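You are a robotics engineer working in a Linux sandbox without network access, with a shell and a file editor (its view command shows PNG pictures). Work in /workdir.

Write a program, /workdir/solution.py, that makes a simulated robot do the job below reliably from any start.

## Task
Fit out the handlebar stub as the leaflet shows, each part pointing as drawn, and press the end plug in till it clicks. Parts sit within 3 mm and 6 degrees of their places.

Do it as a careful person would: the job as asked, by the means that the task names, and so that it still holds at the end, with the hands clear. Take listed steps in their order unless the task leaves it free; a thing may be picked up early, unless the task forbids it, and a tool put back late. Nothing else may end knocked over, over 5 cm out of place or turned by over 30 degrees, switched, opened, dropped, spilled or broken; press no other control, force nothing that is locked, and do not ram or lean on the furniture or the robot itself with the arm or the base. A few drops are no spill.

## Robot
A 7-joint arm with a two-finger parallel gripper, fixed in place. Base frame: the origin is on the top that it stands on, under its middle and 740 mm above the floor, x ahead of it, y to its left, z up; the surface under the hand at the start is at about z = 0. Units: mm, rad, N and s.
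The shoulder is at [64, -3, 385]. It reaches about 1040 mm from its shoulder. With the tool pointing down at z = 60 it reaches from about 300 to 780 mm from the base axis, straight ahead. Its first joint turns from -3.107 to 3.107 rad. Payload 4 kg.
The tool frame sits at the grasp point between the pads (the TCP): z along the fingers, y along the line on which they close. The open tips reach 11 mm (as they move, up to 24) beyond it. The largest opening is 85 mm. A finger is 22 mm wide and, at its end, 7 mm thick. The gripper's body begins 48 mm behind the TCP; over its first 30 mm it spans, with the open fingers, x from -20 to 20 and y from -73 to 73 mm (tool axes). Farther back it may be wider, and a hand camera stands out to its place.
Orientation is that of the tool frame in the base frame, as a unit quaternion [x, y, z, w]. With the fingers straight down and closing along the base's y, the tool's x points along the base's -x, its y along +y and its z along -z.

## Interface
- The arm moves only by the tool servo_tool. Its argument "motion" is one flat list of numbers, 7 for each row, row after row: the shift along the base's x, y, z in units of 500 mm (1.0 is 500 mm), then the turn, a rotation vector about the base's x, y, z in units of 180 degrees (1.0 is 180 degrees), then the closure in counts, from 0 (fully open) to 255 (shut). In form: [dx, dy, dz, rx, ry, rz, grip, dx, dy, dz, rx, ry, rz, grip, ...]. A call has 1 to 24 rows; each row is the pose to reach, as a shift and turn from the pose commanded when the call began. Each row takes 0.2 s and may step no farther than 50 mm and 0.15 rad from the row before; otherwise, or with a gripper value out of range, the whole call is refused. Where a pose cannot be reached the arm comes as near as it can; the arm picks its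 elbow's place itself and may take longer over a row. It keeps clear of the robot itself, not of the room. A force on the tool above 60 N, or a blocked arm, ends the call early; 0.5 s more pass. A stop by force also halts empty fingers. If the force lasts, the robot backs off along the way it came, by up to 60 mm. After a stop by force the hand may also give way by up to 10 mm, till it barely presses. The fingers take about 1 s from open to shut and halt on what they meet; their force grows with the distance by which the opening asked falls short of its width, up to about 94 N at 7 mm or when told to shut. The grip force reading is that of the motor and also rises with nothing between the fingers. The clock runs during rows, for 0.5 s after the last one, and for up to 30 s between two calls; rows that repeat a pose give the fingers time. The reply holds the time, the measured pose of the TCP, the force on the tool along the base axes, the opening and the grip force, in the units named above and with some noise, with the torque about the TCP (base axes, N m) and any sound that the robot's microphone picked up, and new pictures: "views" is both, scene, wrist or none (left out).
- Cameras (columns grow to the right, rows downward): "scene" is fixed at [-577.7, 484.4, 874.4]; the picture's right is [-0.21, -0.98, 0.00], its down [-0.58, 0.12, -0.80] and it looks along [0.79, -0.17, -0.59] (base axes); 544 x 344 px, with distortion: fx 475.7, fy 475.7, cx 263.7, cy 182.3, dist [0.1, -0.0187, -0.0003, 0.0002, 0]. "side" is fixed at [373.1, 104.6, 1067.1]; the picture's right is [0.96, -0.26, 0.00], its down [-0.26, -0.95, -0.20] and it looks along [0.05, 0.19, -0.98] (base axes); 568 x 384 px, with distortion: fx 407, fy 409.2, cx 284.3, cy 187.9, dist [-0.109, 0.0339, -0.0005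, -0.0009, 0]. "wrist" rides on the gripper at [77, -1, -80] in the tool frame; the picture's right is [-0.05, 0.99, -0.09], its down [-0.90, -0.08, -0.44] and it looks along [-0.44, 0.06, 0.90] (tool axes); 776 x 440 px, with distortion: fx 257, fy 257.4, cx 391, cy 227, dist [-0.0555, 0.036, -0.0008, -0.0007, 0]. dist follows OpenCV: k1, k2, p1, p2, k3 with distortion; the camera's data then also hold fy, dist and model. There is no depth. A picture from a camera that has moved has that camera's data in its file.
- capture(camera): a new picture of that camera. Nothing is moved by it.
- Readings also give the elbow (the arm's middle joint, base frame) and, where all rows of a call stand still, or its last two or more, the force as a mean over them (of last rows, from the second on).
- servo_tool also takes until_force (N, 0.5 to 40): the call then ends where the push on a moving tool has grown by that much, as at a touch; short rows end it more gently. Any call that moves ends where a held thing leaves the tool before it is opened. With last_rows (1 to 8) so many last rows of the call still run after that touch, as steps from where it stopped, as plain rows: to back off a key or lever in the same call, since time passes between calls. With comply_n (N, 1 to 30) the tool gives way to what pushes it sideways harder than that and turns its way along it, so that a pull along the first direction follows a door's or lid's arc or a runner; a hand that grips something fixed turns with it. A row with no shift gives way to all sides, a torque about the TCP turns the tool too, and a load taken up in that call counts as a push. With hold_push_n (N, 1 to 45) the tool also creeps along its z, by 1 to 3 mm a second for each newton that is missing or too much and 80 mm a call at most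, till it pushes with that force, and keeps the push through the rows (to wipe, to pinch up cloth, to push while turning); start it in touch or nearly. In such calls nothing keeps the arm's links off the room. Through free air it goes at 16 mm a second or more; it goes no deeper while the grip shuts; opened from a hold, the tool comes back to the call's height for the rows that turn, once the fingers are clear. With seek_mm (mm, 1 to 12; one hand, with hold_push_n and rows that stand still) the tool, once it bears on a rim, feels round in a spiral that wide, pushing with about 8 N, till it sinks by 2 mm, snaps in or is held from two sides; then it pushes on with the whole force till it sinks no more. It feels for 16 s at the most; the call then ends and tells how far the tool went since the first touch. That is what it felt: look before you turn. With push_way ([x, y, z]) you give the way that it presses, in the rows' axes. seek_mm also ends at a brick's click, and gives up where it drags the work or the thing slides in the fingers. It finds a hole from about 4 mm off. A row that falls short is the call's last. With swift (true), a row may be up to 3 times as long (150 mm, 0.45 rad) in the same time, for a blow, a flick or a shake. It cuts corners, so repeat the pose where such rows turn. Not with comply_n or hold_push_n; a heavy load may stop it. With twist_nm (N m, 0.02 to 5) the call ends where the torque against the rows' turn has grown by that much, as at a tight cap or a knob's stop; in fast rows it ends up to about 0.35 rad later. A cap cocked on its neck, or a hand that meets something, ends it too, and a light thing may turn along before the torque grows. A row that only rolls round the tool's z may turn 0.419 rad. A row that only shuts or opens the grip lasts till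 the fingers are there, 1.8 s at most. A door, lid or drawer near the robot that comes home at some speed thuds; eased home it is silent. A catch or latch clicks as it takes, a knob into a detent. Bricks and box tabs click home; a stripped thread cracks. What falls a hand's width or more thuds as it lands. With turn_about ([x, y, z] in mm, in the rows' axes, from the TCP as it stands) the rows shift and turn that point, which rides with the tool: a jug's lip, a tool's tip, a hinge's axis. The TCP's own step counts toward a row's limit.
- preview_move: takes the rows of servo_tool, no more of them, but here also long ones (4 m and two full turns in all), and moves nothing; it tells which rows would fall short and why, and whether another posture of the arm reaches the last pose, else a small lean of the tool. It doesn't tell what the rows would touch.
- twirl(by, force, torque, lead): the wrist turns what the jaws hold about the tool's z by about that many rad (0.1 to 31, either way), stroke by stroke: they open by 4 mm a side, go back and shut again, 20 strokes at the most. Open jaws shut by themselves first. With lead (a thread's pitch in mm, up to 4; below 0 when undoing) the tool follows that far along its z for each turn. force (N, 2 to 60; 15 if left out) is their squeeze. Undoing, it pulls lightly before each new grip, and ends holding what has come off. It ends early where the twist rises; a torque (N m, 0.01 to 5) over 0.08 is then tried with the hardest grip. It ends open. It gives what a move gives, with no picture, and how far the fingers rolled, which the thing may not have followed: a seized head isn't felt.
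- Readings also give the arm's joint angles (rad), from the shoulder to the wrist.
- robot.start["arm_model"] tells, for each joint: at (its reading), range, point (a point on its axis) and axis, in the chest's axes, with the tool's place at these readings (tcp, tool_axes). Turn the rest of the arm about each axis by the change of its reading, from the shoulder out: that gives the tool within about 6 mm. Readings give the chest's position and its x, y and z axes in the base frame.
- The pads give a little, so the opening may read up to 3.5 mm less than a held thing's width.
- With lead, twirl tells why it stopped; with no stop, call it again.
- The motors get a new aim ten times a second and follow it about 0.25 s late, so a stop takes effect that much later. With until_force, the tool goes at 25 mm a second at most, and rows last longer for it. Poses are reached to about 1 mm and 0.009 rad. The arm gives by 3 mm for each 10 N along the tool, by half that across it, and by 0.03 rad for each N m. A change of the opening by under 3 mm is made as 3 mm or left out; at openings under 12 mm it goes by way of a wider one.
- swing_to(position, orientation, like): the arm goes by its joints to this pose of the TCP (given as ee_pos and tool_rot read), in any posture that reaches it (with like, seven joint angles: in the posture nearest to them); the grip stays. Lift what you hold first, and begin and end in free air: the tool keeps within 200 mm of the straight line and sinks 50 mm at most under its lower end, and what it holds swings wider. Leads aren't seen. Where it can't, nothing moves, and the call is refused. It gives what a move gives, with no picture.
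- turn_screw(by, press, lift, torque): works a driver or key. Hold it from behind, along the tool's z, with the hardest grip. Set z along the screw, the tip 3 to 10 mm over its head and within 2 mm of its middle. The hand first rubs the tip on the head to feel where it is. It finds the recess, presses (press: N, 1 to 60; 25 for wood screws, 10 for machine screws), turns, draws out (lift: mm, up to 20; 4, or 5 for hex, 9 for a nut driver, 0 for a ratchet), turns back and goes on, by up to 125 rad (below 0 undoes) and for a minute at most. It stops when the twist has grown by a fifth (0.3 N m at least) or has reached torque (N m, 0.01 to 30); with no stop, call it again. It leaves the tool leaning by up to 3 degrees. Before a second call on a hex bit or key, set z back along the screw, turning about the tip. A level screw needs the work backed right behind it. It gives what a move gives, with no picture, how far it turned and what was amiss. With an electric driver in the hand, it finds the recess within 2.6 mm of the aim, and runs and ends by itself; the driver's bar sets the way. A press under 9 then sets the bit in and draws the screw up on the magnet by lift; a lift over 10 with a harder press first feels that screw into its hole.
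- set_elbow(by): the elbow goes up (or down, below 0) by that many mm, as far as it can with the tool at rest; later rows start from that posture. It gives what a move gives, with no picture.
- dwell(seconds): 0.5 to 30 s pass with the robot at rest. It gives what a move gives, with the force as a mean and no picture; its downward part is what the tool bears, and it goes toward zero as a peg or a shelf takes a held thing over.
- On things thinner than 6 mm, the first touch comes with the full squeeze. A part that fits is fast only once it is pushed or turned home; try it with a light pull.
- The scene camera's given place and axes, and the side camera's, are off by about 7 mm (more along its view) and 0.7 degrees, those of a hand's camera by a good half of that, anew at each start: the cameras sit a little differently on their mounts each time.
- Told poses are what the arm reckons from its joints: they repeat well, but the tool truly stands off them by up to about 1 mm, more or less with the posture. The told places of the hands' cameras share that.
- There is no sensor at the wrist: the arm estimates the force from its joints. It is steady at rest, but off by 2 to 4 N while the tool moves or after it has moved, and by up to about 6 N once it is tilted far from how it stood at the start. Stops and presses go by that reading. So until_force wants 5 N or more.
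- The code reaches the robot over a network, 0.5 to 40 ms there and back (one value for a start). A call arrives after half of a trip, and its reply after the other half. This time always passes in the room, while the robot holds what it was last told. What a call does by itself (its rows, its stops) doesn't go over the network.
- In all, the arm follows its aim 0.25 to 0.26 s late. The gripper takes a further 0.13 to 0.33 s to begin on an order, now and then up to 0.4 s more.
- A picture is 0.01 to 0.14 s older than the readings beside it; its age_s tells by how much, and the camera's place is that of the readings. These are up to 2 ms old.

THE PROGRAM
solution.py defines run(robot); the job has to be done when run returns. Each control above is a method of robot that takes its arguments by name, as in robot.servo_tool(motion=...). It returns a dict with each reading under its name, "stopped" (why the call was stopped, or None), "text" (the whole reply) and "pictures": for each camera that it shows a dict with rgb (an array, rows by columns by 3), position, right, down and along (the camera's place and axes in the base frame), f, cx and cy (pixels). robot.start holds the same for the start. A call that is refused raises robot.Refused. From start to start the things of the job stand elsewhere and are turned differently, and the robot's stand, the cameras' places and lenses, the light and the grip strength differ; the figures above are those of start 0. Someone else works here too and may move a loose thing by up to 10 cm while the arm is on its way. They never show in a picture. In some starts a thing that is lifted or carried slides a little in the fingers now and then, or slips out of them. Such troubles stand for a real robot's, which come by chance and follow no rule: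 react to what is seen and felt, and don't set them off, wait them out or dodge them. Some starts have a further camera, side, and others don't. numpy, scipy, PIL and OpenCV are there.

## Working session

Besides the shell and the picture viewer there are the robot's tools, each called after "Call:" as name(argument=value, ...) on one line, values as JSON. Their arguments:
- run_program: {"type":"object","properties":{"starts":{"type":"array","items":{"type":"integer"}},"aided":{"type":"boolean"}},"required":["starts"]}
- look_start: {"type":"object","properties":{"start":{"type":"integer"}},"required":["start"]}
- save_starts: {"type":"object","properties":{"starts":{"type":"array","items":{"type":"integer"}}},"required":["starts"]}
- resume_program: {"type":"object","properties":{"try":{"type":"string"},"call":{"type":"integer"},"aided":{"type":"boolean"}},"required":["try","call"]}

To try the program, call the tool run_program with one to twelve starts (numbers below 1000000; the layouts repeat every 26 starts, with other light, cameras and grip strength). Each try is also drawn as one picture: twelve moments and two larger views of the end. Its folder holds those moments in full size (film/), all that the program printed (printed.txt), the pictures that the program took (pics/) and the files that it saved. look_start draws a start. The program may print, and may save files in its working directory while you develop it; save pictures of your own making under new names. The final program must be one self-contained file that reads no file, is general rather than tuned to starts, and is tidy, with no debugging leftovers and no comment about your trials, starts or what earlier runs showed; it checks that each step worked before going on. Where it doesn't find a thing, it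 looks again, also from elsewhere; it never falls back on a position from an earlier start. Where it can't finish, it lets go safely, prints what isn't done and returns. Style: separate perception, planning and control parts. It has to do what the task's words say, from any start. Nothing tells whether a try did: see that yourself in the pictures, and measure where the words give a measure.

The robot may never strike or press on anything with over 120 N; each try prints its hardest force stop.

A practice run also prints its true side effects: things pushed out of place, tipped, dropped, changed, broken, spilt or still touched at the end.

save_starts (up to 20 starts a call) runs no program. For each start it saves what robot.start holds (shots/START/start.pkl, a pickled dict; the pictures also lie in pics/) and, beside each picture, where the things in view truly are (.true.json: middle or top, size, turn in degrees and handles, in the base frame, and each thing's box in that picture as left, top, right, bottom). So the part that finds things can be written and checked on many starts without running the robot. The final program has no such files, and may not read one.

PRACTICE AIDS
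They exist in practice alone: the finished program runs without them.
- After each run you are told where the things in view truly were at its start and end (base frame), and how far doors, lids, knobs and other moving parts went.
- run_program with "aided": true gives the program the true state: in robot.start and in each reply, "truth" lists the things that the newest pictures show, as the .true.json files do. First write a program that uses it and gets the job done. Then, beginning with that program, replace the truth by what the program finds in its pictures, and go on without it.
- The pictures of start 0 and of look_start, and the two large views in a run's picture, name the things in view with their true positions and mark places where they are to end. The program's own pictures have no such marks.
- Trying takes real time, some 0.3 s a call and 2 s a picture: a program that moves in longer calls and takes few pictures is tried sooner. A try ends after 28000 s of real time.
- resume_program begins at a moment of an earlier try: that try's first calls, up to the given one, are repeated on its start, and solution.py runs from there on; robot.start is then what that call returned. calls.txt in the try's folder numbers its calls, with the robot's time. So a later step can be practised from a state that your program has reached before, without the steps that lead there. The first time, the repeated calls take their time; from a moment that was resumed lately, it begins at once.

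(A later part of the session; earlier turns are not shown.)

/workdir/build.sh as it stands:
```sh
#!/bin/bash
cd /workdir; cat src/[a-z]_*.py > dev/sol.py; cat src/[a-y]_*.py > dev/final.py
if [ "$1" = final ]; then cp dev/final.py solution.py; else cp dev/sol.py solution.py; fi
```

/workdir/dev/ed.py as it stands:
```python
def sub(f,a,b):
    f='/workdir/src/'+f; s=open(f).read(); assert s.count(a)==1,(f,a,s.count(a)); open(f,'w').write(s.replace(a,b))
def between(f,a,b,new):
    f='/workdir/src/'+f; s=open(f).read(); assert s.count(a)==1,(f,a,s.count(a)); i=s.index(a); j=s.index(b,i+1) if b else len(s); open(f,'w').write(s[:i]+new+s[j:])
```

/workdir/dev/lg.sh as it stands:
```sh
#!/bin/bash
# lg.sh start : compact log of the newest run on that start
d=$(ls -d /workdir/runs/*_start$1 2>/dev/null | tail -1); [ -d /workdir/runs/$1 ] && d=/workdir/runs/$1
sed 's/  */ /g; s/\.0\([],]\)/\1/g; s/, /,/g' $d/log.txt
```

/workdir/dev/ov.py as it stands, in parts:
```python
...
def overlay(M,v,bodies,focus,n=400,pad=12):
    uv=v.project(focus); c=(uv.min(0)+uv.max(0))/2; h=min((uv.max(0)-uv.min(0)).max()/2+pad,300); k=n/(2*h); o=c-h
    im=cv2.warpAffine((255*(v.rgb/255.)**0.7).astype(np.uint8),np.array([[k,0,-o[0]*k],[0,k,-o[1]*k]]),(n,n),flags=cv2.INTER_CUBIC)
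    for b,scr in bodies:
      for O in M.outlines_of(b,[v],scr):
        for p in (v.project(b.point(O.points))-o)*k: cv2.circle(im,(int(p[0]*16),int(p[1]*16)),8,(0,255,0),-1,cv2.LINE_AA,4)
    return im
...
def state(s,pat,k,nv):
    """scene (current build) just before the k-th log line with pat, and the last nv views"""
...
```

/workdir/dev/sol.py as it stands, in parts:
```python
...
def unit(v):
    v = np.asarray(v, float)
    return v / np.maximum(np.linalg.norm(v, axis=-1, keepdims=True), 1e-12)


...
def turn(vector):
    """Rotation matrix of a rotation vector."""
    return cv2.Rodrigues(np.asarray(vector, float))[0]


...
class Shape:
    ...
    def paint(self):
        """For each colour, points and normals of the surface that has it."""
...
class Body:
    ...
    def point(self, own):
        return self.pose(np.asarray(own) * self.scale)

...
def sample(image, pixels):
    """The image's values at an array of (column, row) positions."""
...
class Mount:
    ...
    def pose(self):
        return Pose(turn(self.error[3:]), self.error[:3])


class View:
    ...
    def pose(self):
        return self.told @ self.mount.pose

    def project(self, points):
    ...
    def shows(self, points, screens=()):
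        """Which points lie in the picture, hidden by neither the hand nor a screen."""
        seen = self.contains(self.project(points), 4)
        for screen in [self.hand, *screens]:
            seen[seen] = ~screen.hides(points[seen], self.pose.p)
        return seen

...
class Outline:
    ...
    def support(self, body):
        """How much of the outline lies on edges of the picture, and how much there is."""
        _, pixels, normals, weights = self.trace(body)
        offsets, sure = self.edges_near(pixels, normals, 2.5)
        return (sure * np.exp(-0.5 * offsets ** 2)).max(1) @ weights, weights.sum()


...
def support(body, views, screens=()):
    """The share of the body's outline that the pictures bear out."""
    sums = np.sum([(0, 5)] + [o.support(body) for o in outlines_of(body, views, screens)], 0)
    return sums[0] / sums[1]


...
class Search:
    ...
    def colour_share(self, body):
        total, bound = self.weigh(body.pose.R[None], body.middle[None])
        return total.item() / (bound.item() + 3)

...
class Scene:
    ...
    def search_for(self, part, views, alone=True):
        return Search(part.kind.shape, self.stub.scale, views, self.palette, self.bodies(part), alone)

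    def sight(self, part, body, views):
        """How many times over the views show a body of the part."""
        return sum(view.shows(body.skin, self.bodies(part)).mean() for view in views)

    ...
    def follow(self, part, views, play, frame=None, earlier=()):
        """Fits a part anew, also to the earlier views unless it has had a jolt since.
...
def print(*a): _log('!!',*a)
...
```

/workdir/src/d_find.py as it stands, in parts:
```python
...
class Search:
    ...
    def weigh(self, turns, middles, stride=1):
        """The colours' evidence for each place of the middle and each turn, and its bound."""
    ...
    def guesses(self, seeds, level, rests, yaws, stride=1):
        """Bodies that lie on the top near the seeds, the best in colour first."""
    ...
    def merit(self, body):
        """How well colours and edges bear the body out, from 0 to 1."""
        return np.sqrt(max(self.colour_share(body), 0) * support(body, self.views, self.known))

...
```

```bash
cd /workdir && cat src/c_vision.py src/d_find.py src/e_relief.py; cat dev/ov.py | head -60
```

```text
# =============================================================================
# Perception: pictures, and fitting shapes to their edges
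# =============================================================================

def sample(image, pixels):
    """The image's values at an array of (column, row) positions."""
    flat_list = np.ascontiguousarray(pixels, np.float32).reshape(-1, 2)
    count = len(flat_list)
    padded = np.zeros((count // 1024 + 1, 1024, 2), np.float32)
    padded.reshape(-1, 2)[:count] = flat_list
    values = cv2.remap(image, padded, None, cv2.INTER_LINEAR, borderMode=cv2.BORDER_REPLICATE)
    return values.reshape(-1, *image.shape[2:])[:count].reshape(pixels.shape[:-1] + image.shape[2:])


class Mount:
    """How far a camera truly sits from its told place, along and round its own axes."""

    def __init__(self):
        self.error = np.zeros(6)

    @property
    def pose(self):
        return Pose(turn(self.error[3:]), self.error[:3])


class View:
    """A picture with its camera's data, and the hand as it stood in it."""

    def __init__(self, picture, mount, hand=None):
        self.rgb = np.ascontiguousarray(picture["rgb"], np.uint8)
        axes = np.transpose([picture["right"], picture["down"], picture["along"]])
        self.told = Pose(Rotation.from_matrix(axes).as_matrix(), picture["position"])
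        self.focus = np.array([picture["f"], picture.get("fy", picture["f"])])
        self.centre = np.array([picture["cx"], picture["cy"]])
        self.lens = np.array(picture.get("dist", np.zeros(5)), float)
        self.mount, self.hand = mount, hand

    @property
    def pose(self):
        return self.told @ self.mount.pose

    def project(self, points):
        q = self.pose.local(points)
        depth = np.maximum(q[..., 2], 1.0)
        x, y = q[..., 0] / depth, q[..., 1] / depth
        k1, k2, p1, p2, k3 = self.lens
        r = np.minimum(x * x + y * y, 8.0)
        gain = np.maximum(1 + r * (k1 + r * (k2 + r * k3)), 0.7)
        skew = np.where(r < 8.0, 2 * (p1 * y + p2 * x), 0)
        bent = np.stack([x * (gain + skew) + p2 * r, y * (gain + skew) + p1 * r], -1)
        return bent * self.focus + self.centre

    def contains(self, pixels, margin=2):
        rows, columns = self.rgb.shape[:2]
        return ((pixels[..., 0] > margin) & (pixels[..., 0] < columns - 1 - margin)
                & (pixels[..., 1] > margin) & (pixels[..., 1] < rows - 1 - margin))

    def shows(self, points, screens=()):
        """Which points lie in the picture, hidden by neither the hand nor a screen."""
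        seen = self.contains(self.project(points), 4)
        for screen in [self.hand, *screens]:
            seen[seen] = ~screen.hides(points[seen], self.pose.p)
        return seen

    def mask(self, bodies):
        """The pixels that the hand and the bodies cover."""
        covered = np.zeros(self.rgb.shape[:2], np.uint8)
        for body in [self.hand, *bodies]:
            for solid in body.shape.solids:
                corners = np.clip(self.project(body.point(solid.corners)), -9000, 9000)
                cv2.fillConvexPoly(covered, cv2.convexHull(np.int32(corners)), 1)
        return cv2.dilate(covered, np.ones((5, 5)), borderValue=1) > 0

    @cached_property
    def tone(self):
        return cv2.GaussianBlur(self.rgb.astype(np.float32), (0, 0), 0.6)

    @cached_property
    def grain(self):
        """The usual change of tone from pixel to pixel where there is no edge."""
        return float(np.median(np.linalg.norm(np.diff(self.tone[::4], axis=1), axis=2)))


@dataclass
class Outline:
    """The edges of a body that one view shows, to be matched with the picture."""

    view: View
    points: np.ndarray
    directions: np.ndarray

    def trace(self, body):
        """The edge points in the room and the picture, their normals and weights."""
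        world = body.point(self.points)
        pixels = self.view.project(world)
        along = self.view.project(body.point(self.points + 0.1 * self.directions)) - pixels
        weights = np.minimum(np.linalg.norm(along, axis=1) * 10, 1)
        return world, pixels, unit(along)[:, ::-1] * (1, -1), weights

    def edges_near(self, pixels, normals, reach):
        """Offsets along the normals, and how surely the picture has an edge at each."""
        steps = np.arange(-np.ceil(reach) - 1, np.ceil(reach) + 1.1, 0.5)
        line = pixels[:, None] + steps[:, None] * normals[:, None]
        aside = normals[:, None, ::-1] * (1, -1)
        left, middle, right = (sample(self.view.tone, line + k * aside) for k in (-1, 0, 1))
        mean = (left + middle + right) / 3
        across = np.linalg.norm(mean[:, 2:] - mean[:, :-2], axis=2)
        along = np.linalg.norm(right - left, axis=2)[:, 2:-2] / 2
        before, here, after = across[:, :-2], across[:, 1:-1], across[:, 2:]
        peak = (here > before) & (here >= after)
        fine = 0.25 * (after - before) / np.maximum(2 * here - before - after, 1e-9)
        floor = 1.8 * self.view.grain + 0.5 + 0.03 * mean[:, 2:-2].mean(2)
        sure = (here ** 2 / (here ** 2 + 2 * along ** 2 + floor ** 2)) ** 2
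        return steps[2:-2] + fine * peak, sure * peak

    def match(self, body, blur):
        """Points, their pull in px per mm of shift, the offsets found and weights."""
        world, pixels, normals, weights = self.trace(body)
        pull = np.stack([((self.view.project(world + 0.1 * e) - pixels) * normals).sum(1)
                         for e in (X, Y, Z)], 1) * 10
        offsets, sure = self.edges_near(pixels, normals, 2.5 * blur)
        votes = sure * np.exp(-0.5 * (offsets / blur) ** 2)
        total = votes.sum(1) + 1e-9
        return world, pull, (votes * offsets).sum(1) / total, weights * total / (total + 0.2)

    def support(self, body):
        """How much of the outline lies on edges of the picture, and how much there is."""
        _, pixels, normals, weights = self.trace(body)
        offsets, sure = self.edges_near(pixels, normals, 2.5)
        return (sure * np.exp(-0.5 * offsets ** 2)).max(1) @ weights, weights.sum()


def outlines_of(body, views, screens):
    found = []
    for view in views:
        pixel = np.linalg.norm(body.middle - view.pose.p) / view.focus[0]
        points, directions = body.shape.edges(body.own(view.pose.p), 1.5 if pixel < 0.9 else 2.5)
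        seen = view.shows(body.point(points), screens)
        if seen.sum() > 12:
            found.append(Outline(view, points[seen], directions[seen]))
    return found


def pad_outline(view):
    return Outline(view, *np.hsplit(OPEN_PAD_EDGES, 2))


def support(body, views, screens=()):
    """The share of the body's outline that the pictures bear out."""
    sums = np.sum([(0, 5)] + [o.support(body) for o in outlines_of(body, views, screens)], 0)
    return sums[0] / sums[1]


class LeastSquares:
    """Weighted equations for unknowns that are expected within a leeway of some values."""

    def __init__(self, leeway, expected):
        self.normal = np.diag(2 / np.maximum(leeway, 1e-6) ** 2)
        self.slope = self.normal @ expected

    def add(self, effect, offsets, weights, unknowns=np.arange(6)):
        self.normal[np.ix_(unknowns, unknowns)] += effect.T @ (effect * weights[:, None])
        self.slope[unknowns] += effect.T @ (offsets * weights)

    def solve(self):
        return np.linalg.solve(self.normal, self.slope)


def refine(body, views, leeway, blurs, screens=(), frame=None):
    """Moves the body onto the edges in the pictures. The leeway tells how far it may
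    be off along and round the axes of the frame, the blurs (px) how far edges attract."""
    frame = frame or Pose(p=body.middle)
    first, change = body.pose, np.zeros(6)
    for blur in blurs:
        outlines = outlines_of(body, views, screens)
        for _ in range(3):
            equations = LeastSquares(leeway, -change)
            for outline in outlines:
                world, pull, *found = outline.match(body, blur)
                twist = np.cross(world - frame(change[:3]), pull)
                equations.add(np.hstack([pull @ frame.R, twist @ frame.R]), *found)
            change += equations.solve()
            shift, spin = change.reshape(2, 3) @ frame.R.T
            body = body.at(first.turned(turn(spin), frame.p).shifted(shift))
    return body


def camera_effect(view, world, pull):
    """How matched points move in the picture as the camera shifts and turns on its mount."""
    return np.hstack([-pull @ view.pose.R, np.cross(view.pose.p - world, pull) @ view.pose.R])


def calibrate(bodies, views, blurs):
    """Fits the camera's mount to the open fingers and to bodies that stand on one top,
    and with it the bodies' places and their common size."""
    mount, count = views[0].mount, 3 * len(bodies) + 8
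    leeway = np.array([10, 10, 0.2] * len(bodies) + [10, 0.1, 4, 4, 5] + [0.3 * DEG] * 3)
    for blur in blurs:
        outlines = [outlines_of(b, views, [o for o in bodies if o is not b]) for b in bodies]
        for _ in range(3):
            equations = LeastSquares(leeway, np.r_[np.zeros(count - 6), -mount.error])
            for view in views:
                world, pull, *found = pad_outline(view).match(view.hand, blur)
                equations.add(camera_effect(view, world, pull), *found, np.r_[-6:0])
            for i, body in enumerate(bodies):
                for outline in outlines[i]:
                    world, pull, *found = outline.match(body, blur)
                    lever = world - body.pose.p
                    effect = np.column_stack([
                        pull[:, :2], np.cross(lever, pull)[:, 2], pull[:, 2], (lever * pull).sum(1),
                        camera_effect(outline.view, world, pull)])
                    equations.add(effect, *found, np.r_[3 * i:3 * i + 3, -8:0])
            step = equations.solve()
            rise, growth = step[-8:-6]
            bodies = [Body(b.shape, Pose(turn(Z * yaw) @ b.pose.R, b.pose.p + (x, y, rise)),
                           b.scale * (1 + growth))
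                      for b, (x, y, yaw) in zip(bodies, step[:-8].reshape(-1, 3))]
            mount.error += step[-6:]
    return bodies


def calibrate_on_fingers(views):
    """A first fit of the camera's mount, which may be far off along its view."""
    mount, tries = views[0].mount, []
    for along in (-15, 0, 15):
        mount.error = np.array([0, 0, along, 0, 0, 0], float)
        calibrate([], views, (9, 6, 4, 2.5, 1.5, 1))
        tries.append((sum(pad_outline(v).support(v.hand)[0] for v in views), mount.error))
    mount.error = max(tries, key=lambda result: result[0])[1]


# =============================================================================
# Perception: finding things by their colours
# =============================================================================

def spot_stub_feet(views):
    """Places where a teal plate stands out from a warmer top, the likeliest first."""
    pitch = 6.0
    span = np.arange(-840, 841, pitch)
    places = lattice(span, span, [3.0])[:, :, 0]
    offsets = lattice(*[np.arange(-15, 16) * pitch] * 2)
    radius = np.linalg.norm(offsets, axis=2)
    sector = np.floor(np.arctan2(offsets[..., 1], offsets[..., 0]) / (np.pi / 3)) % 6
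    masks = [radius < 38] + [(radius > 64) & (radius < 90) & (sector == k) for k in range(6)]
    total, count = 0, 0.3
    for view in views:
        pixels = view.project(places)
        red, green, blue = np.moveaxis(np.log(sample(view.tone, pixels) + 8), 2, 0)
        teal = np.clip(green - red - 2 * np.maximum(blue - green - 0.2, 0), -0.3, 0.4)
        means = [cv2.filter2D(teal, -1, (m / m.sum()).astype(np.float32)) for m in masks]
        seen = view.contains(pixels, 8)
        total += seen * np.tanh(np.maximum(means[0] - np.sort(means[1:], 0)[-2], 0) / 0.2)
        count += seen
    score = total / count * (np.abs(np.linalg.norm(places, axis=2) - 540) < 280)
    peaks = (score == ndimage.maximum_filter(score, 25)) & (score > 0.12)
    return places[peaks][np.argsort(-score[peaks])]


def tints(tone):
    logs = np.log(tone + 8)
    return np.stack([logs[..., 0] - logs[..., 1], logs[..., 2] - logs[..., 1], logs.max(-1)], -1)


class Palette:
    """How the hand's camera sees the top and white paper, and so all other colours."""

    def __init__(self, views, stub_foot):
        around = stub_foot + np.vstack([circle_samples(r, 0, 5)[:, :3] for r in (75, 100, 125)])
        self.top = np.median(np.vstack([tints(sample(v.tone, v.project(around[v.shows(around)])))
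                                        for v in views]), 0)
        others = np.vstack([tints(v.tone[::4, ::4]).reshape(-1, 3) for v in views])
        others = others[(np.linalg.norm((others - self.top)[:, :2], axis=1) > 0.1)
                        & (others[:, 2] < np.log(250))]
        self.white = np.median(others[others[:, 2] > np.percentile(others[:, 2], 75)], 0)

    @lru_cache(12)
    def read(self, view):
        """Each pixel's colour in the terms of COLOURS, and how surely it is the bare top."""
        colour = tints(view.tone)
        unlike = cv2.GaussianBlur(colour - self.top, (0, 0), 0.8)[..., :2] / np.float32((0.07, 0.1))
        bare = 1 / (1 + (unlike ** 2).sum(2) ** 3)
        weight = bare * (colour[..., 2] > self.top[2] - 0.9)
        light, amount = (cv2.blur(cv2.blur(layer, (61, 61)), (61, 61))
                         for layer in (weight * colour[..., 2], weight))
        colour[..., :2] -= self.white[:2]
        colour[..., 2] = np.maximum(colour[..., 2] - (light + 0.01 * self.top[2]) / (amount + 0.01), -1.5)
        return colour, bare / (1 + ((colour[..., 2] + 0.13) / 0.45) ** 8)

    def bulk(self, view, width):
        """The pixels of things that are wider than this in every way."""
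        radius = width / 2 * view.focus[0] / max(view.pose.p[2], 100)
        covered = np.uint8(cv2.blur(self.read(view)[1], (9, 9)) < 0.7)
        depth = cv2.distanceTransform(covered, cv2.DIST_L2, 5)
        return cv2.distanceTransform(np.uint8(depth < radius), cv2.DIST_L2, 5) < radius + 2

    @lru_cache(40)
    def evidence(self, view, name):
        """Per pixel: 1 where it has the named colour, -1 where it is the bare top."""
        colour, bare = self.read(view)
        usual, spread = np.float32(COLOURS[name])
        likeness = np.minimum(2 * np.exp(-0.5 * (((colour - usual) / spread) ** 2).sum(2)), 1)
        return (1 - bare) * (1.3 * likeness - 0.3) - bare * (0.3 if name == "steel" else 1)


class Search:
    """Looks for one shape in some views, beside bodies that are known. If it stands
    alone on the top, these and all bulky things are left out of the pictures."""

    def __init__(self, shape, scale, views, palette, known=(), alone=True):
        self.shape, self.scale, self.views, self.known = shape, scale, views, known
        width = np.ptp(shape.corners, axis=0).min() + 40
        self.open = [np.float32(~(view.mask(known) | palette.bulk(view, width) if alone else view.mask([])))
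                     for view in views]
        self.evidence = [{name: palette.evidence(view, name) * unmasked for name in shape.paint}
                         for view, unmasked in zip(views, self.open)]

    def seeds(self, places, allowed, count):
        """Those of a grid of places round which the shape's colours gather most."""
        seen = sum(sample(o, v.project(places)) for v, o in zip(self.views, self.open))
        pitch, score = places[1, 0, 0] - places[0, 0, 0], 1.0 * (allowed & (seen > 1.5))
        for name in self.shape.paint:
            total = sum(sample(e[name], v.project(places)) for v, e in zip(self.views, self.evidence))
            score *= 0.01 + ndimage.gaussian_filter(np.maximum(total / (seen + len(self.views) / 2), 0), 12 / pitch)
        peaks = (score == ndimage.maximum_filter(score, round(40 / pitch))) & (score > score.max() / 5)
        return places[peaks][np.argsort(-score[peaks])[:count]]

    def weigh(self, turns, middles, stride=1):
        """The colours' evidence for each place of the middle and each turn, and its bound."""
        total, bound, centre = 0, 0, middles.mean(0)
        for view, evidence, unmasked in zip(self.views, self.evidence, self.open):
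            shifts = np.float32(view.project(middles) - view.project(centre))
            for name, (points, normals) in self.shape.paint.items():
                facing = np.maximum(unit(view.pose.p - centre) @ turns @ normals.T, 0)
                used = np.flatnonzero(facing.max(0) > 0.15)[::stride]
                arms = (points[used] - self.shape.middle) * self.scale
                pixels = np.float32(view.project(centre + arms @ turns.transpose(0, 2, 1)))
                found = sample(evidence[name], pixels + shifts[:, None, None])
                total += np.einsum("ptk,tk->pt", found, np.float32(facing[:, used]))
                bound += (sample(unmasked, pixels) * facing[:, used]).sum(1)
        return total, bound

    def guesses(self, seeds, level, rests, yaws, stride=1):
        """Bodies that lie on the top near the seeds, the best in colour first."""
        reach = 4 * round(max(np.ptp(self.shape.corners, axis=0).max() / 9, 3))
        span, found = np.arange(-min(reach, 48), min(reach, 48) + 1, 4), []
        for rest in rests:
            turns = np.array([turn(Z * yaw) @ rest for yaw in yaws])
            height = level + 0.3 + self.shape.standing_height(rest[2]) * self.scale
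            for x, y, _ in seeds:
                middles = lattice(x + span, y + span, [height]).reshape(-1, 3)
                total, _ = self.weigh(turns, middles, stride)
                best = total.max(0)
                for k in np.flatnonzero(best >= ndimage.maximum_filter(best, 7, mode="wrap")):
                    origin = middles[total[:, k].argmax()] - turns[k] @ self.shape.middle * self.scale
                    found.append((best[k], Body(self.shape, Pose(turns[k], origin), self.scale)))
        found.sort(key=lambda guess: -guess[0])
        return [body for total, body in found if total > 0.5 * abs(found[0][0])]

    def colour_share(self, body):
        total, bound = self.weigh(body.pose.R[None], body.middle[None])
        return total.item() / (bound.item() + 3)

    def merit(self, body):
        """How well colours and edges bear the body out, from 0 to 1."""
        return np.sqrt(max(self.colour_share(body), 0) * support(body, self.views, self.known))

    def best(self, bodies, least):
        """The body of the highest merit, or None if that is too low."""
        merits = [self.merit(body) for body in bodies]
        return bodies[np.argmax(merits)] if max(merits, default=0) > least else None


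class Relief:
    """A height map round the stub. Room is free where the bare top was seen through it."""

    PITCH, LAYER, SLOPE = 6, 10, 3

    def __init__(self, stub_foot):
        span = np.arange(-540, 541, self.PITCH)
        self.cells = lattice(span, span, np.arange(0, 300, self.LAYER)) + stub_foot
        self.places = self.cells[:, :, 0]
        self.free = np.zeros(self.cells.shape[:3], bool)
        self.nearby = np.linalg.norm(self.places - stub_foot, axis=2) < 430

    def carve(self, view, palette):
        bare = ndimage.binary_opening((palette.read(view)[1] > 0.5) & ~view.mask([]), iterations=2)
        patches = ndimage.label(bare)[0]
        bare &= np.bincount(patches.ravel())[patches] > 2500
        unknown = ~self.free[:, :, 0]
        self.free[unknown] |= sample(np.float32(bare), view.project(self.cells[unknown])) > 0.9

    def index(self, points):
        steps = np.rint((points[..., :2] - self.places[0, 0, :2]) / self.PITCH).astype(int)
        return tuple(np.moveaxis(np.clip(steps, 0, len(self.places) - 1), -1, 0))

    def depth_in(self, region):
        return ndimage.distance_transform_edt(region, self.PITCH)

    @property
    def top(self):
        """Where the top is, with the small things that stand on it."""
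        return self.depth_in(self.depth_in(~self.free[:, :, 0]) < 75) > 75

    def heights(self, bodies):
        """How high all but the given bodies may rise. Large things nearby slope away
        like the leaflet; farther off they may be walls."""
        clear = ndimage.minimum_filter1d(self.free, 5, origin=-2, mode="nearest")
        heights = np.where(clear.any(2), clear.argmax(2) * self.LAYER, 600.0) * ~self.free[:, :, 0]
        ramp = 12 + self.SLOPE * self.depth_in(~self.top)
        heights = np.where(~self.top & self.nearby, np.minimum(heights, ramp), heights)
        others = np.ones(heights.shape, bool)
        for body in bodies:
            others[self.index(body.skin)] = False
        heights[self.depth_in(others) < 13] = 0
        heights *= ndimage.binary_opening(heights > 0, np.ones((4, 4)))
        return np.where(heights > 0, heights + self.places[0, 0, 2], -np.inf)
"""ov.py run upto n : overlays of the last n views of the replay with all known bodies"""
from rp import *
import os
def overlay(M,v,bodies,focus,n=400,pad=12):
    uv=v.project(focus); c=(uv.min(0)+uv.max(0))/2; h=min((uv.max(0)-uv.min(0)).max()/2+pad,300); k=n/(2*h); o=c-h
    im=cv2.warpAffine((255*(v.rgb/255.)**0.7).astype(np.uint8),np.array([[k,0,-o[0]*k],[0,k,-o[1]*k]]),(n,n),flags=cv2.INTER_CUBIC)
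    for b,scr in bodies:
      for O in M.outlines_of(b,[v],scr):
        for p in (v.project(b.point(O.points))-o)*k: cv2.circle(im,(int(p[0]*16),int(p[1]*16)),8,(0,255,0),-1,cv2.LINE_AA,4)
    return im
def views(M,run,idx,mount):
    rec=[r for r in pickle.load(open(rundir(run)+'/rec.pkl','rb')) if not isinstance(r[2],str)]; out=[]
    for i in idx:
        r=full(rec[i][2])
        if r['pictures']: out.append(M.View(r['pictures']['wrist'],mount,M.hand_in_sight(M.Pose(M.Rotation.from_quat(r['tool_rot']).as_matrix(),r['ee_pos']),r['grip_width']))); out[-1].truth=r.get('truth'); out[-1].n=i
    return out
import subprocess,re
def idx(s,pat,k=1):
    L=subprocess.run(['/workdir/dev/lg.sh',str(s)],capture_output=True,text=True).stdout.split('\n'); n=0
    for l in L:
        m=re.match(r' #(\d+)',l)
        if m: n=int(m.group(1))
        if pat in l:
            k-=1
            if k==0: return n
def convert(job):
    """the replayed job's scene in the classes of the current build"""
    import sol as N
    o=job.scene; K={k.name:k for k in N.LEAFLET_ORDER}; B=lambda b,s:b and N.Body(s,N.Pose(b.pose.R,b.pose.p),b.scale)
    sc=N.Scene.__new__(N.Scene); sc.stub=B(o.stub,N.STUB); sc.parts=[N.Part(K[p.kind.name],B(p.body,K[p.kind.name].shape)) for p in o.parts]
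    sc.stack=[sc.parts[o.parts.index(p)] for p in o.stack]; sc.lost_at=[]
    sc.palette=N.Palette.__new__(N.Palette); sc.palette.__dict__.update(o.palette.__dict__); sc.relief=N.Relief.__new__(N.Relief); sc.relief.__dict__.update(o.relief.__dict__)
    sc.clutter=getattr(o,'clutter',None)
    if sc.clutter is None: sc.clutter=np.isfinite(sc.relief.heights(sc.bodies()))
    m=N.Mount(); m.error=job.arm.mount.error
    return N,sc,m
def state(s,pat,k,nv):
    """scene (current build) just before the k-th log line with pat, and the last nv views"""
    f=f'/tmp/st_{os.path.basename(rundir(s))}_{pat.replace(" ","")}_{k}.pkl'; n=idx(s,pat,k); import sol as N
    if not os.path.exists(f):
        M,job=replay(s,n-1); o=job.scene; B=lambda b:b and (b.pose.R,b.pose.p); h=job.hold
        pickle.dump(dict(stub=B(o.stub),scale=o.stub.scale,parts=[(p.kind.name,B(p.body)) for p in o.parts],stack=[o.parts.index(p) for p in o.stack],pal=o.palette.__dict__,free=o.relief.free,foot=o.relief.places[90,90],clutter=getattr(o,'clutter',None),mount=job.arm.mount.error,hold=h and (o.parts.index(h.part),h.grasp.tool.R,h.grasp.tool.p,h.grasp.width)),open(f,'wb'))
    D=pickle.load(open(f,'rb')); K={k.name:k for k in N.LEAFLET_ORDER}; B=lambda b,s:b and N.Body(s,N.Pose(*b),D['scale'])
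    sc=N.Scene.__new__(N.Scene); sc.stub=B(D['stub'],N.STUB); sc.parts=[N.Part(K[a],B(b,K[a].shape)) for a,b in D['parts']]; sc.stack=[sc.parts[i] for i in D['stack']]; sc.lost_at=[]
    sc.palette=N.Palette.__new__(N.Palette); sc.palette.__dict__.update(D['pal']); sc.relief=N.Relief(D['foot']); sc.relief.free=D['free']
    sc.clutter=np.isfinite(sc.relief.heights(sc.bodies())) if D['clutter'] is None else D['clutter']
    m=N.Mount(); m.error=D['mount']; V=views(N,s,range(max(n-40,1),n+1),m)[-nv:]; N._REC.append(('',{},{'truth':V[-1].truth}))
    sc.hand=N.Hand(V[0].hand.pose.inverse()@V[0].pose); sc.kin=N.Kinematics(pickle.load(open(rundir(s)+'/rec.pkl','rb'))[0][2])
    h=D['hold']; sc.held=h and (sc.parts[h[0]],N.Grasp(N.Pose(h[1],h[2]),h[3]))
    return N,sc,V
```

View /workdir/start0/pics/000_scene.png

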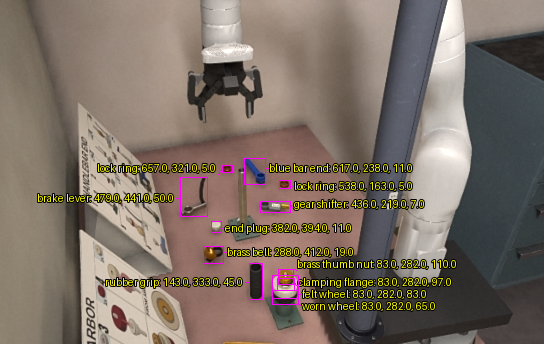

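```bash
cd /workdir/dev && cat > t19.py <<'E'
from ov import *
ims=[]
for s in (1,3):
    N,sc,V=state(s,'locate on stub',1,3)
    p=sc.stack[-1]; sc.follow(p,V,N.ON_STUB); S=sc.search_for(p,V,False)
    print(s,p.kind.name,S.colour_share(p.body),N.support(p.body,V,S.known),sc.sight(p,p.body,V))
    ims.append(np.hstack([overlay(N,v,[(p.body,S.known)],p.body.corners,330,25) for v in V]))
cv2.imwrite('/workdir/v/a.jpg',np.vstack(ims)[...,::-1])
E
python t19.py
```

```text
1 lock ring 0.11737560889626437 0.6215079996132731 1.1875
3 lock ring 0.1488865267471441 0.6295927214251014 1.4134615384615385
```

View /workdir/v/a.jpg

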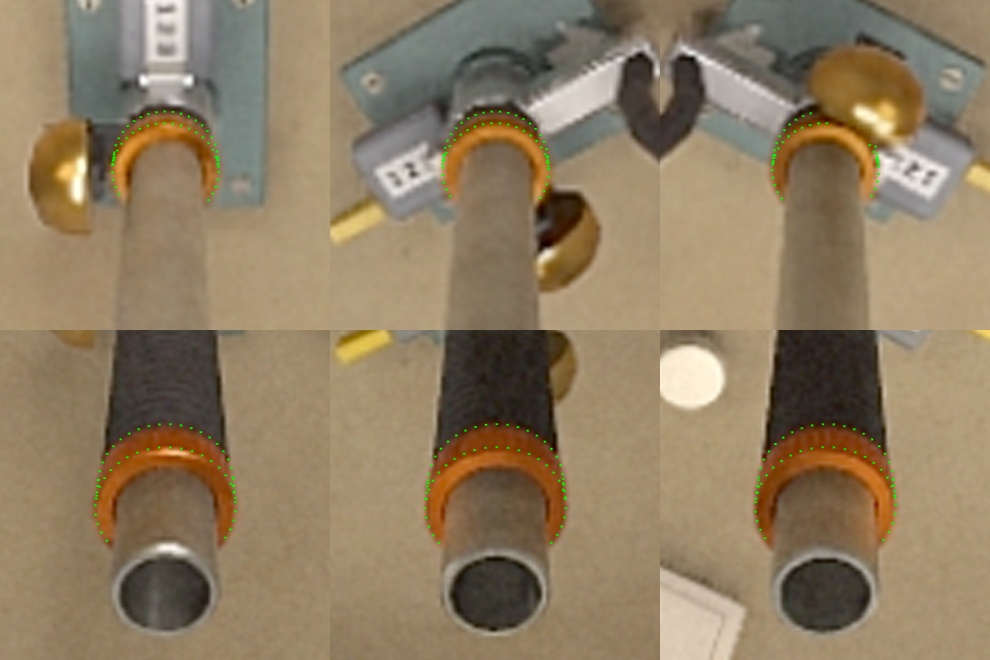

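```bash
cd /workdir/dev && cat > e1.py <<'E'
from ed import *
between('d_find.py','    def weigh(self','    def guesses(self','''    def weigh(self, turns, middles, stride):
        """The colours' evidence for each place of the middle and each turn."""
        total, centre = 0, middles.mean(0)
        for view, evidence in zip(self.views, self.evidence):
            shifts = np.float32(view.project(middles) - view.project(centre))
            for name, (points, normals) in self.shape.paint.items():
                facing = np.maximum(unit(view.pose.p - centre) @ turns @ normals.T, 0)
                used = np.flatnonzero(facing.max(0) > 0.15)[::stride]
                arms = (points[used] - self.shape.middle) * self.scale
                pixels = np.float32(view.project(centre + arms @ turns.transpose(0, 2, 1)))
                found = sample(evidence[name], pixels + shifts[:, None, None])
                total += np.einsum("ptk,tk->pt", found, np.float32(facing[:, used]))
        return total

''')
sub('d_find.py','total, _ = self.weigh','total = self.weigh')
between('d_find.py','    def colour_share(self','    def merit(self','''    def colour_share(self, body):
        """How much of what the views show of the body has its colours."""
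        total, bound = 0, 3
        for view, evidence, unmasked in zip(self.views, self.evidence, self.open):
            eye = unit(view.pose.p - body.middle) @ body.pose.R
            for name, (points, normals) in self.shape.paint.items():
                points = body.point(points)
                weights = np.maximum(normals @ eye, 0) * view.shows(points, self.known)
                total += sample(evidence[name], view.project(points)) @ weights
                bound += sample(unmasked, view.project(points)) @ weights
        return total / bound

''')
E
cat ed.py; python e1.py && cd .. && ./build.sh && cd dev && python t19.py; sed -n '/def weigh/,/def merit/p' ../src/d_find.py | head -20
```

```text
def sub(f,a,b):
    f='/workdir/src/'+f; s=open(f).read(); assert s.count(a)==1,(f,a,s.count(a)); open(f,'w').write(s.replace(a,b))
def between(f,a,b,new):
    f='/workdir/src/'+f; s=open(f).read(); assert s.count(a)==1,(f,a,s.count(a)); i=s.index(a); j=s.index(b,i+1) if b else len(s); open(f,'w').write(s[:i]+new+s[j:])
1 lock ring 0.49628816636751155 0.6215079996132731 1.1875
3 lock ring 0.3586835470992715 0.6295927214251014 1.4134615384615385
    def weigh(self, turns, middles, stride):
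        """The colours' evidence for each place of the middle and each turn."""
        total, centre = 0, middles.mean(0)
        for view, evidence in zip(self.views, self.evidence):
            shifts = np.float32(view.project(middles) - view.project(centre))
            for name, (points, normals) in self.shape.paint.items():
                facing = np.maximum(unit(view.pose.p - centre) @ turns @ normals.T, 0)
                used = np.flatnonzero(facing.max(0) > 0.15)[::stride]
                arms = (points[used] - self.shape.middle) * self.scale
                pixels = np.float32(view.project(centre + arms @ turns.transpose(0, 2, 1)))
                found = sample(evidence[name], pixels + shifts[:, None, None])
                total += np.einsum("ptk,tk->pt", found, np.float32(facing[:, used]))
        return total

    def guesses(self, seeds, level, rests, yaws, stride=1):
        """Bodies that lie on the top near the seeds, the best in colour first."""
        reach = 4 * round(max(np.ptp(self.shape.corners, axis=0).max() / 9, 3))
        span, found = np.arange(-min(reach, 48), min(reach, 48) + 1, 4), []
        for rest in rests:
            turns = np.array([turn(Z * yaw) @ rest for yaw in yaws])
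```

```bash
cd /workdir/dev && ./lg.sh 3 | sed -n '/PLAN/,$p' | head -120 | cut -c1-200
```

```text
PLAN gear shifter SHIFT [((0,0,7.0),35,200,0.8) open 51 n3 c4.00 at [792,338,-6] tilt 0] [((0,0,7.0),35,200,0.8) open 51 n2 c0.00 at [730,209,-6] tilt 0] 22.0s
 #32 95s swing -> [487.2,159.6,359.6] F [2,2,-0] w 85.2 0.0 
 #33 98s swing -> [583.2,204.9,367.6] F [2,1,-1] w 85.2 0.0 
 #34 102s swing -> [666,251.2,367] F [1,-1,-1] w 85.2 0.1 
 #35 105s swing -> [733.7,294.7,349.2] F [1,1,-0] w 85.2 0.0 
 #36 108s swing -> [785,334,310.3] F [2,1,1] w 85.2 0.1 
 #37 110s servo 3r [0,0,0] -> [784.4,334.7,310.6] F [2,0,0] w 51.1 0.1 
 #38 111s servo 4r [2.5,1.8,-90.6] -> [787.1,336.2,220.6] F [2,-0,1] w 51.1 0.1 
 #39 112s servo 1r [0,0,0] -> [786.8,336,220.2] F [2,0,0] w 51.1 0.1 PIC 
 follow top gear shifter d [1.5,0,-0.1] rot [0,-0,0.1] sup 0.33>0.55 | err [-1.2,-6.4,-1] yaw -0.3 tilt 0/0
 #40 114s servo 5r [4.2,2,-100.1] -> [791.8,338.3,120.7] F [1,0,2] w 51.1 0.1 
 #41 114s servo 1r [0,0,0] -> [791.4,338,120.2] F [1,0,1] w 51.1 0.0 PIC 
 follow top gear shifter d [0.1,0.2,0.1] rot [0,-0,-0] sup 0.42>0.46 | err [-1.1,-6.1,-0.9] yaw -0.3 tilt 0/0
 #42 118s servo 16r [1.2,1,-59.9] 10 -> [792.7,338.9,60] F [4,0,1] w 51.1 0.2 
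 #43 119s servo 1r [0,0,0] -> [792.6,338.9,60.3] F [3,0,1] w 51.1 0.2 PIC 
 follow top gear shifter d [-0.5,0.4,0.9] rot [0,0,0] sup 0.30>0.40 | err [-1.6,-5.7,-0] yaw -0.3 tilt 0/0
 #44 122s servo 10r [-0.5,0.4,-39.1] 10 -> [792.2,339.3,21.3] F [3,1,2] w 51.1 0.0 
 #45 123s servo 1r [0,0,0] -> [792.2,339.3,21.5] F [3,1,2] w 51.1 0.1 PIC 
 follow top gear shifter d [-0.3,0.3,0.4] rot [0,0,0.1] sup 0.30>0.34 | err [-1.9,-5.5,0.4] yaw -0.3 tilt 0/0
 #46 126s servo 3r [0,0,0] -> [792.2,339.3,21.4] F [2,1,2] w 32.8 47.4 
 #47 131s servo 22r [-5.9,-4.7,291] -> [786.2,334.9,312] F [2,1,1] w 32.8 47.4 
 set_down [((0,0,7.0),35,200,0.8) open 51 n2 c0.00 at [730,209,-6] tilt 0]
 REFUSED swing_to it found no way there; nothing moved
 #48 135s servo 18r [-32.7,-54.6,44.8] -> [753.1,280.3,356.4] F [2,-0,-1] w 32.8 47.3 
 REFUSED swing_to it found no way there; nothing moved
 #49 139s servo 17r [-22,-29.3,18.1] -> [731.5,250.7,374.7] F [3,-0,-1] w 32.8 46.4 
 REFUSED swing_to it found no way there; nothing moved
 #50 142s servo 16r [0.5,-18,-18.1] -> [732.3,232.7,356.9] F [3,-3,1] w 32.8 47.2 
 #51 146s swing -> [729.5,207.6,310.8] F [3,-1,2] w 32.8 46.6 
 #52 146s servo 1r [0,0,0] -> [729.7,207.7,310.8] F [2,-2,1] w 32.8 46.7 PIC 
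 follow hand gear shifter d [-0.1,0.2,-0.1] rot [0,0.1,0.1] sup 0.31>0.41 | err [3,-2.5,-0.1] yaw 0.1 tilt 0/1
 #53 148s servo 9r [0.3,0.6,-190.9] -> [729.8,208.5,192.5] F [3,-0,0] w 26.0 0.0 thud stopped in row 6: the held thing left the tool; the commanded pose is now the measured one 
!! Step 1,gear shifter: it slipped out of the fingers.
 forget gear shifter
 #54 150s servo 3r [0,0,0] -> [729.3,208.4,192.7] F [2,-1,-0] w 50.8 0.0 
 #55 152s servo 8r [-0.5,-0.1,118] -> [729.2,208.1,310.1] F [2,-1,1] w 50.8 0.1 
 #56 154s servo 3r [0,0,0] -> [729.3,208.1,310.2] F [2,-1,1] w 84.8 0.0 
 #57 157s swing -> [704.1,219.6,347.8] F [3,-2,-0] w 84.8 0.0 
 #58 161s swing -> [683.8,223.6,357.2] F [2,-2,1] w 84.8 0.1 
 #59 164s swing -> [667.1,223,343.8] F [2,-1,0] w 84.8 0.1 
 #60 168s swing -> [655.3,218.7,323.2] F [2,1,-0] w 84.8 0.0 
 #61 168s servo 1r [0,0,0] -> [655.2,218.7,323.1] F [2,0,-0] w 84.8 0.0 PIC 
 #62 172s swing -> [688.1,226.7,325.2] F [1,0,-1] w 84.8 0.0 
 #63 174s swing -> [716.5,234.3,323.4] F [1,-1,-0] w 84.8 0.0 
 #64 175s servo 1r [0,0,0] -> [716.5,234.4,323.5] F [1,-1,-0] w 84.8 0.1 PIC 
 #65 178s swing -> [728.8,187.9,325.1] F [2,-1,0] w 84.8 0.0 
 #66 181s swing -> [742.8,142,323.7] F [3,2,-0] w 84.8 0.1 
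 #67 182s servo 1r [0,0,0] -> [742.6,142,323.7] F [3,2,-0] w 84.8 0.1 PIC 
 #68 185s swing -> [714,133,325.7] F [3,0,-2] w 84.8 0.1 
 #69 188s swing -> [682.2,123.6,323.7] F [3,-1,-2] w 84.8 0.0 
 #70 188s servo 1r [0,0,0] -> [682.2,123.7,323.4] F [3,-1,-2] w 84.8 0.0 PIC 
 locate gear shifter [745.8,243.1,-6.5] yaw 48.7 up [-0,-0,1] 0.65 0.4s | err [3.9,-3.4,-1] yaw -0.3 tilt 0/0
PLAN gear shifter stub [((-34,0,7),25,180,0) open 51 n2 c0.50 at [746,243,-6] tilt 0] [((-34,0,7),25,180,0) open 42 n2 c2.53 at [453,263,42] tilt 0] 10.1s
 #71 202s swing -> [718.4,212.1,311.7] F [0,-2,0] w 84.8 0.0 
 #72 204s servo 3r [0,0,0] -> [718.3,212.1,311.6] F [0,-2,0] w 50.8 0.0 
 #73 205s servo 5r [0,0,-90.6] -> [718.4,212.4,220.1] F [1,-1,1] w 50.8 0.1 
 #74 206s servo 1r [0,0,0] -> [718.4,212.5,220.5] F [1,-1,0] w 50.8 0.1 PIC 
 follow top gear shifter d [0.1,-0.6,0] rot [0,-0,0.1] sup 0.54>0.58 | err [4,-4,-1] yaw -0.1 tilt 0/0
 #75 208s servo 5r [0.1,-0.7,-100] -> [718.8,211.1,120.8] F [1,-2,0] w 50.8 0.0 
 #76 209s servo 1r [0,0,0] -> [718.6,211.2,120.8] F [1,-2,0] w 50.8 0.1 PIC 
 follow top gear shifter d [0.1,0.4,0.3] rot [0,-0,-0.1] sup 0.50>0.58 | err [4.1,-3.5,-0.6] yaw -0.3 tilt 0/0
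 #77 213s servo 16r [0,0.5,-59.7] 10 -> [718.5,212.2,60.8] F [2,-1,1] w 50.8 0.1 
 #78 214s servo 1r [0,0,0] -> [718.4,212.2,60.7] F [2,-1,1] w 50.8 0.0 PIC 
 follow top gear shifter d [-0.2,-0.2,0.3] rot [-0,0,-0] sup 0.52>0.53 | err [3.9,-3.7,-0.3] yaw -0.3 tilt 0/0
 #79 216s servo 10r [-0.2,-0.1,-39.7] 10 -> [719,211.7,20.7] F [3,-1,1] w 50.8 0.0 
 #80 217s servo 1r [0,0,0] -> [719,211.8,21.1] F [3,-1,1] w 50.8 0.0 PIC 
 follow top gear shifter d [0.1,0,-0] rot [-0,0,0] sup 0.54>0.54 | err [3.9,-3.6,-0.3] yaw -0.3 tilt 0/0
 #81 220s servo 3r [0,0,0] -> [718.9,212.2,21.2] F [4,-1,1] w 34.4 52.7 
 #82 224s servo 21r [0.3,0.3,290.5] -> [718.5,211.9,312.2] F [2,-0,-0] w 34.4 53.1 
 #83 227s swing -> [650.9,238.4,347.2] F [2,-0,-0] w 34.4 53.2 
 #84 231s swing -> [585.2,254.9,367.1] F [2,-1,0] w 34.4 53.4 
 #85 234s swing -> [523.5,262.1,366.7] F [2,0,-0] w 34.4 53.2 
 #86 237s swing -> [465.7,263.7,345.7] F [2,1,-1] w 34.4 53.6 
 #87 240s swing -> [411.6,261.4,311.1] F [3,1,0] w 34.4 53.2 
 #88 241s servo 3r [0,0,-35] -> [411.1,260.8,275.5] F [3,-1,0] w 34.4 53.4 
 #89 242s servo 1r [0,0,0] -> [411.2,261,276] F [3,-0,1] w 34.4 53.3 PIC 
 follow hand gear shifter d [-0.2,-0.2,-0.1] rot [0,0,0] sup 0.45>0.48 | err [-1.7,-0.4,-0.5] yaw -0.2 tilt 0/0
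 tube [0.06,-0.16,0.01]
 #90 244s servo 3r [0.3,-0,-30.2] -> [411.3,261.4,245.9] F [2,1,1] w 34.4 53.2 
 #91 244s servo 1r [0,0,0] -> [411.5,261,245.7] F [2,0,1] w 34.4 53.5 PIC 
 follow hand gear shifter d [-0.2,0,-0.1] rot [0,0,0] sup 0.49>0.52 | err [-1.3,-1.4,0.4] yaw -0.3 tilt 0/0
 tube [0,0,-0]
 #92 246s servo 1r [-0.2,0.1,-1.2] -> [411.6,261.2,244.5] F [3,0,0] w 34.4 53.1 
 rim 240.8 end [411.6,261.5,68.9]
 #93 248s servo 16r [0,0,-12] 9 -> [410.4,261.4,240.8] F [2,1,1] w 34.4 53.6 touch 
 #94 250s servo 13r [1.2,0.1,-8] 9 -> [410.6,261.2,241] F [1,-1,2] w 34.4 53.7 touch 
 #95 259s servo 3r [0,0,0] 9 4 -> [409.6,259.7,160.5] F [2,-0,-0] w 34.4 53.2 [-0.9,-1.4,-80.1]
 #96 260s servo 1r [0,0,0] -> [409.6,259.7,160.6] F [2,-0,-0] w 34.4 53.4 PIC 
 follow hand gear shifter d [-0.1,0.1,0] rot [0,0,0.1] sup 0.48>0.51 | err [-1.3,-0.8,1.4] yaw -0.5 tilt 2/2
 #97 262s servo 23r [0,0,-88.7] 12 -> [409.6,259.6,160.5] F [2,0,1] w 34.4 53.6 touch 
 #98 263s servo 23r [0,0.1,-88.7] 12 -> [409.5,259.8,160.5] F [2,1,1] w 34.4 53.3 touch 
!! Step 1,gear shifter: it stuck on the tube.
 #99 265s servo 11r [0,0,150.3] -> [409.3,260.1,311] F [1,-1,0] w 34.4 53.0 
 #100 266s swing -> [411.4,261.4,311.4] F [3,-1,-1] w 34.4 53.4 
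 #101 268s servo 4r [0,0,-35] -> [411.1,261.3,275.6] F [2,0,1] w 34.4 53.3 
 #102 268s servo 1r [0,0,0] -> [411.2,261.4,275.5] F [2,0,1] w 34.4 52.9 PIC 
 follow hand gear shifter d [0,-0.1,0.1] rot [0,0.1,0] sup 0.49>0.51 | err [-1.3,-0.9,0.5] yaw 0.1 tilt 0/0
 tube [0.05,-0.28,0]
 #103 270s servo 3r [-0,-0.2,-30] -> [411.1,260.8,246] F [3,-0,1] w 34.4 53.4 
 #104 271s servo 1r [0,0,0] -> [411.2,260.7,245.9] F [3,-0,0] w 34.4 53.5 PIC 
 follow hand gear shifter d [0,0.1,0.1] rot [0,0.1,0] sup 0.50>0.51 | err [-1.3,-0.5,0.8] yaw 0.0 tilt 0/0
 tube [0,0,-0]
 #105 272s servo 1r [-0.1,0.2,-1] -> [411.2,260.6,244.6] F [4,-0,1] w 34.4 53.4 
 rim 240.8 end [411.4,261.4,68.8]
 #106 275s servo 16r [0,0,-12] 9 -> [410.2,261.2,240.2] F [2,1,0] w 34.4 53.9 touch 
 #107 278s servo 12r [1.2,0.2,-7.4] 9 -> [410.4,261.1,234.8] F [-3,-2,6] w 34.4 53.7 
 #108 278s servo 1r [0,0,0] -> [410.4,261.1,234.7] F [-3,-2,6] w 34.4 53.5 PIC 
 follow hand gear shifter d [-0,-0.1,0] rot [0,0.1,0] sup 0.51>0.52 | err [-1.1,-1.2,0.4] yaw -0.1 tilt 0/0
 #109 284s servo 24r [0,0,-94.2] 12 -> [410.5,261.3,140.1] F [-4,-2,5] w 34.4 53.1 
 #110 288s servo 17r [0,0,-66.7] 12 -> [410.8,261.2,72.8] F [-2,-0,3] w 34.4 53.8 
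 #111 290s servo 8r [0,0,-3.5] 6 -> [410.9,261.3,69.7] F [-2,-0,1] w 34.4 54.0 
 #112 292s servo 3r [0,0,0] -> [410.9,261.3,69.6] F [1,1,-0] w 42.0 0.1 
 #113 296s servo 17r [-0.5,-0.1,242.5] -> [411.7,261.1,311.4] F [1,0,1] w 42.0 0.0 
 #114 298s servo 3r [0,0,0] -> [411.5,261.6,311.4] F [2,1,1] w 85.2 0.0 
 #115 301s swing -> [373,257,298.7] F [3,-1,-1] w 85.2 0.0 
 #116 301s servo 1r [0,0,0] -> [373,257.1,298.6] F [3,-1,-1] w 85.2 0.1 PIC 
 #117 304s swing -> [412.7,283.7,301.9] F [0,1,1] w 85.2 0.0 
 #118 307s swing -> [450.7,309.7,302.1] F [2,-0,0] w 85.2 0.0 
 #119 310s swing -> [488.1,334.5,298.5] F [2,-2,-2] w 85.2 0.1 
 #120 310s servo 1r [0,0,0] -> [488,334.5,298.4] F [2,-2,-2] w 85.2 0.0 PIC 
```

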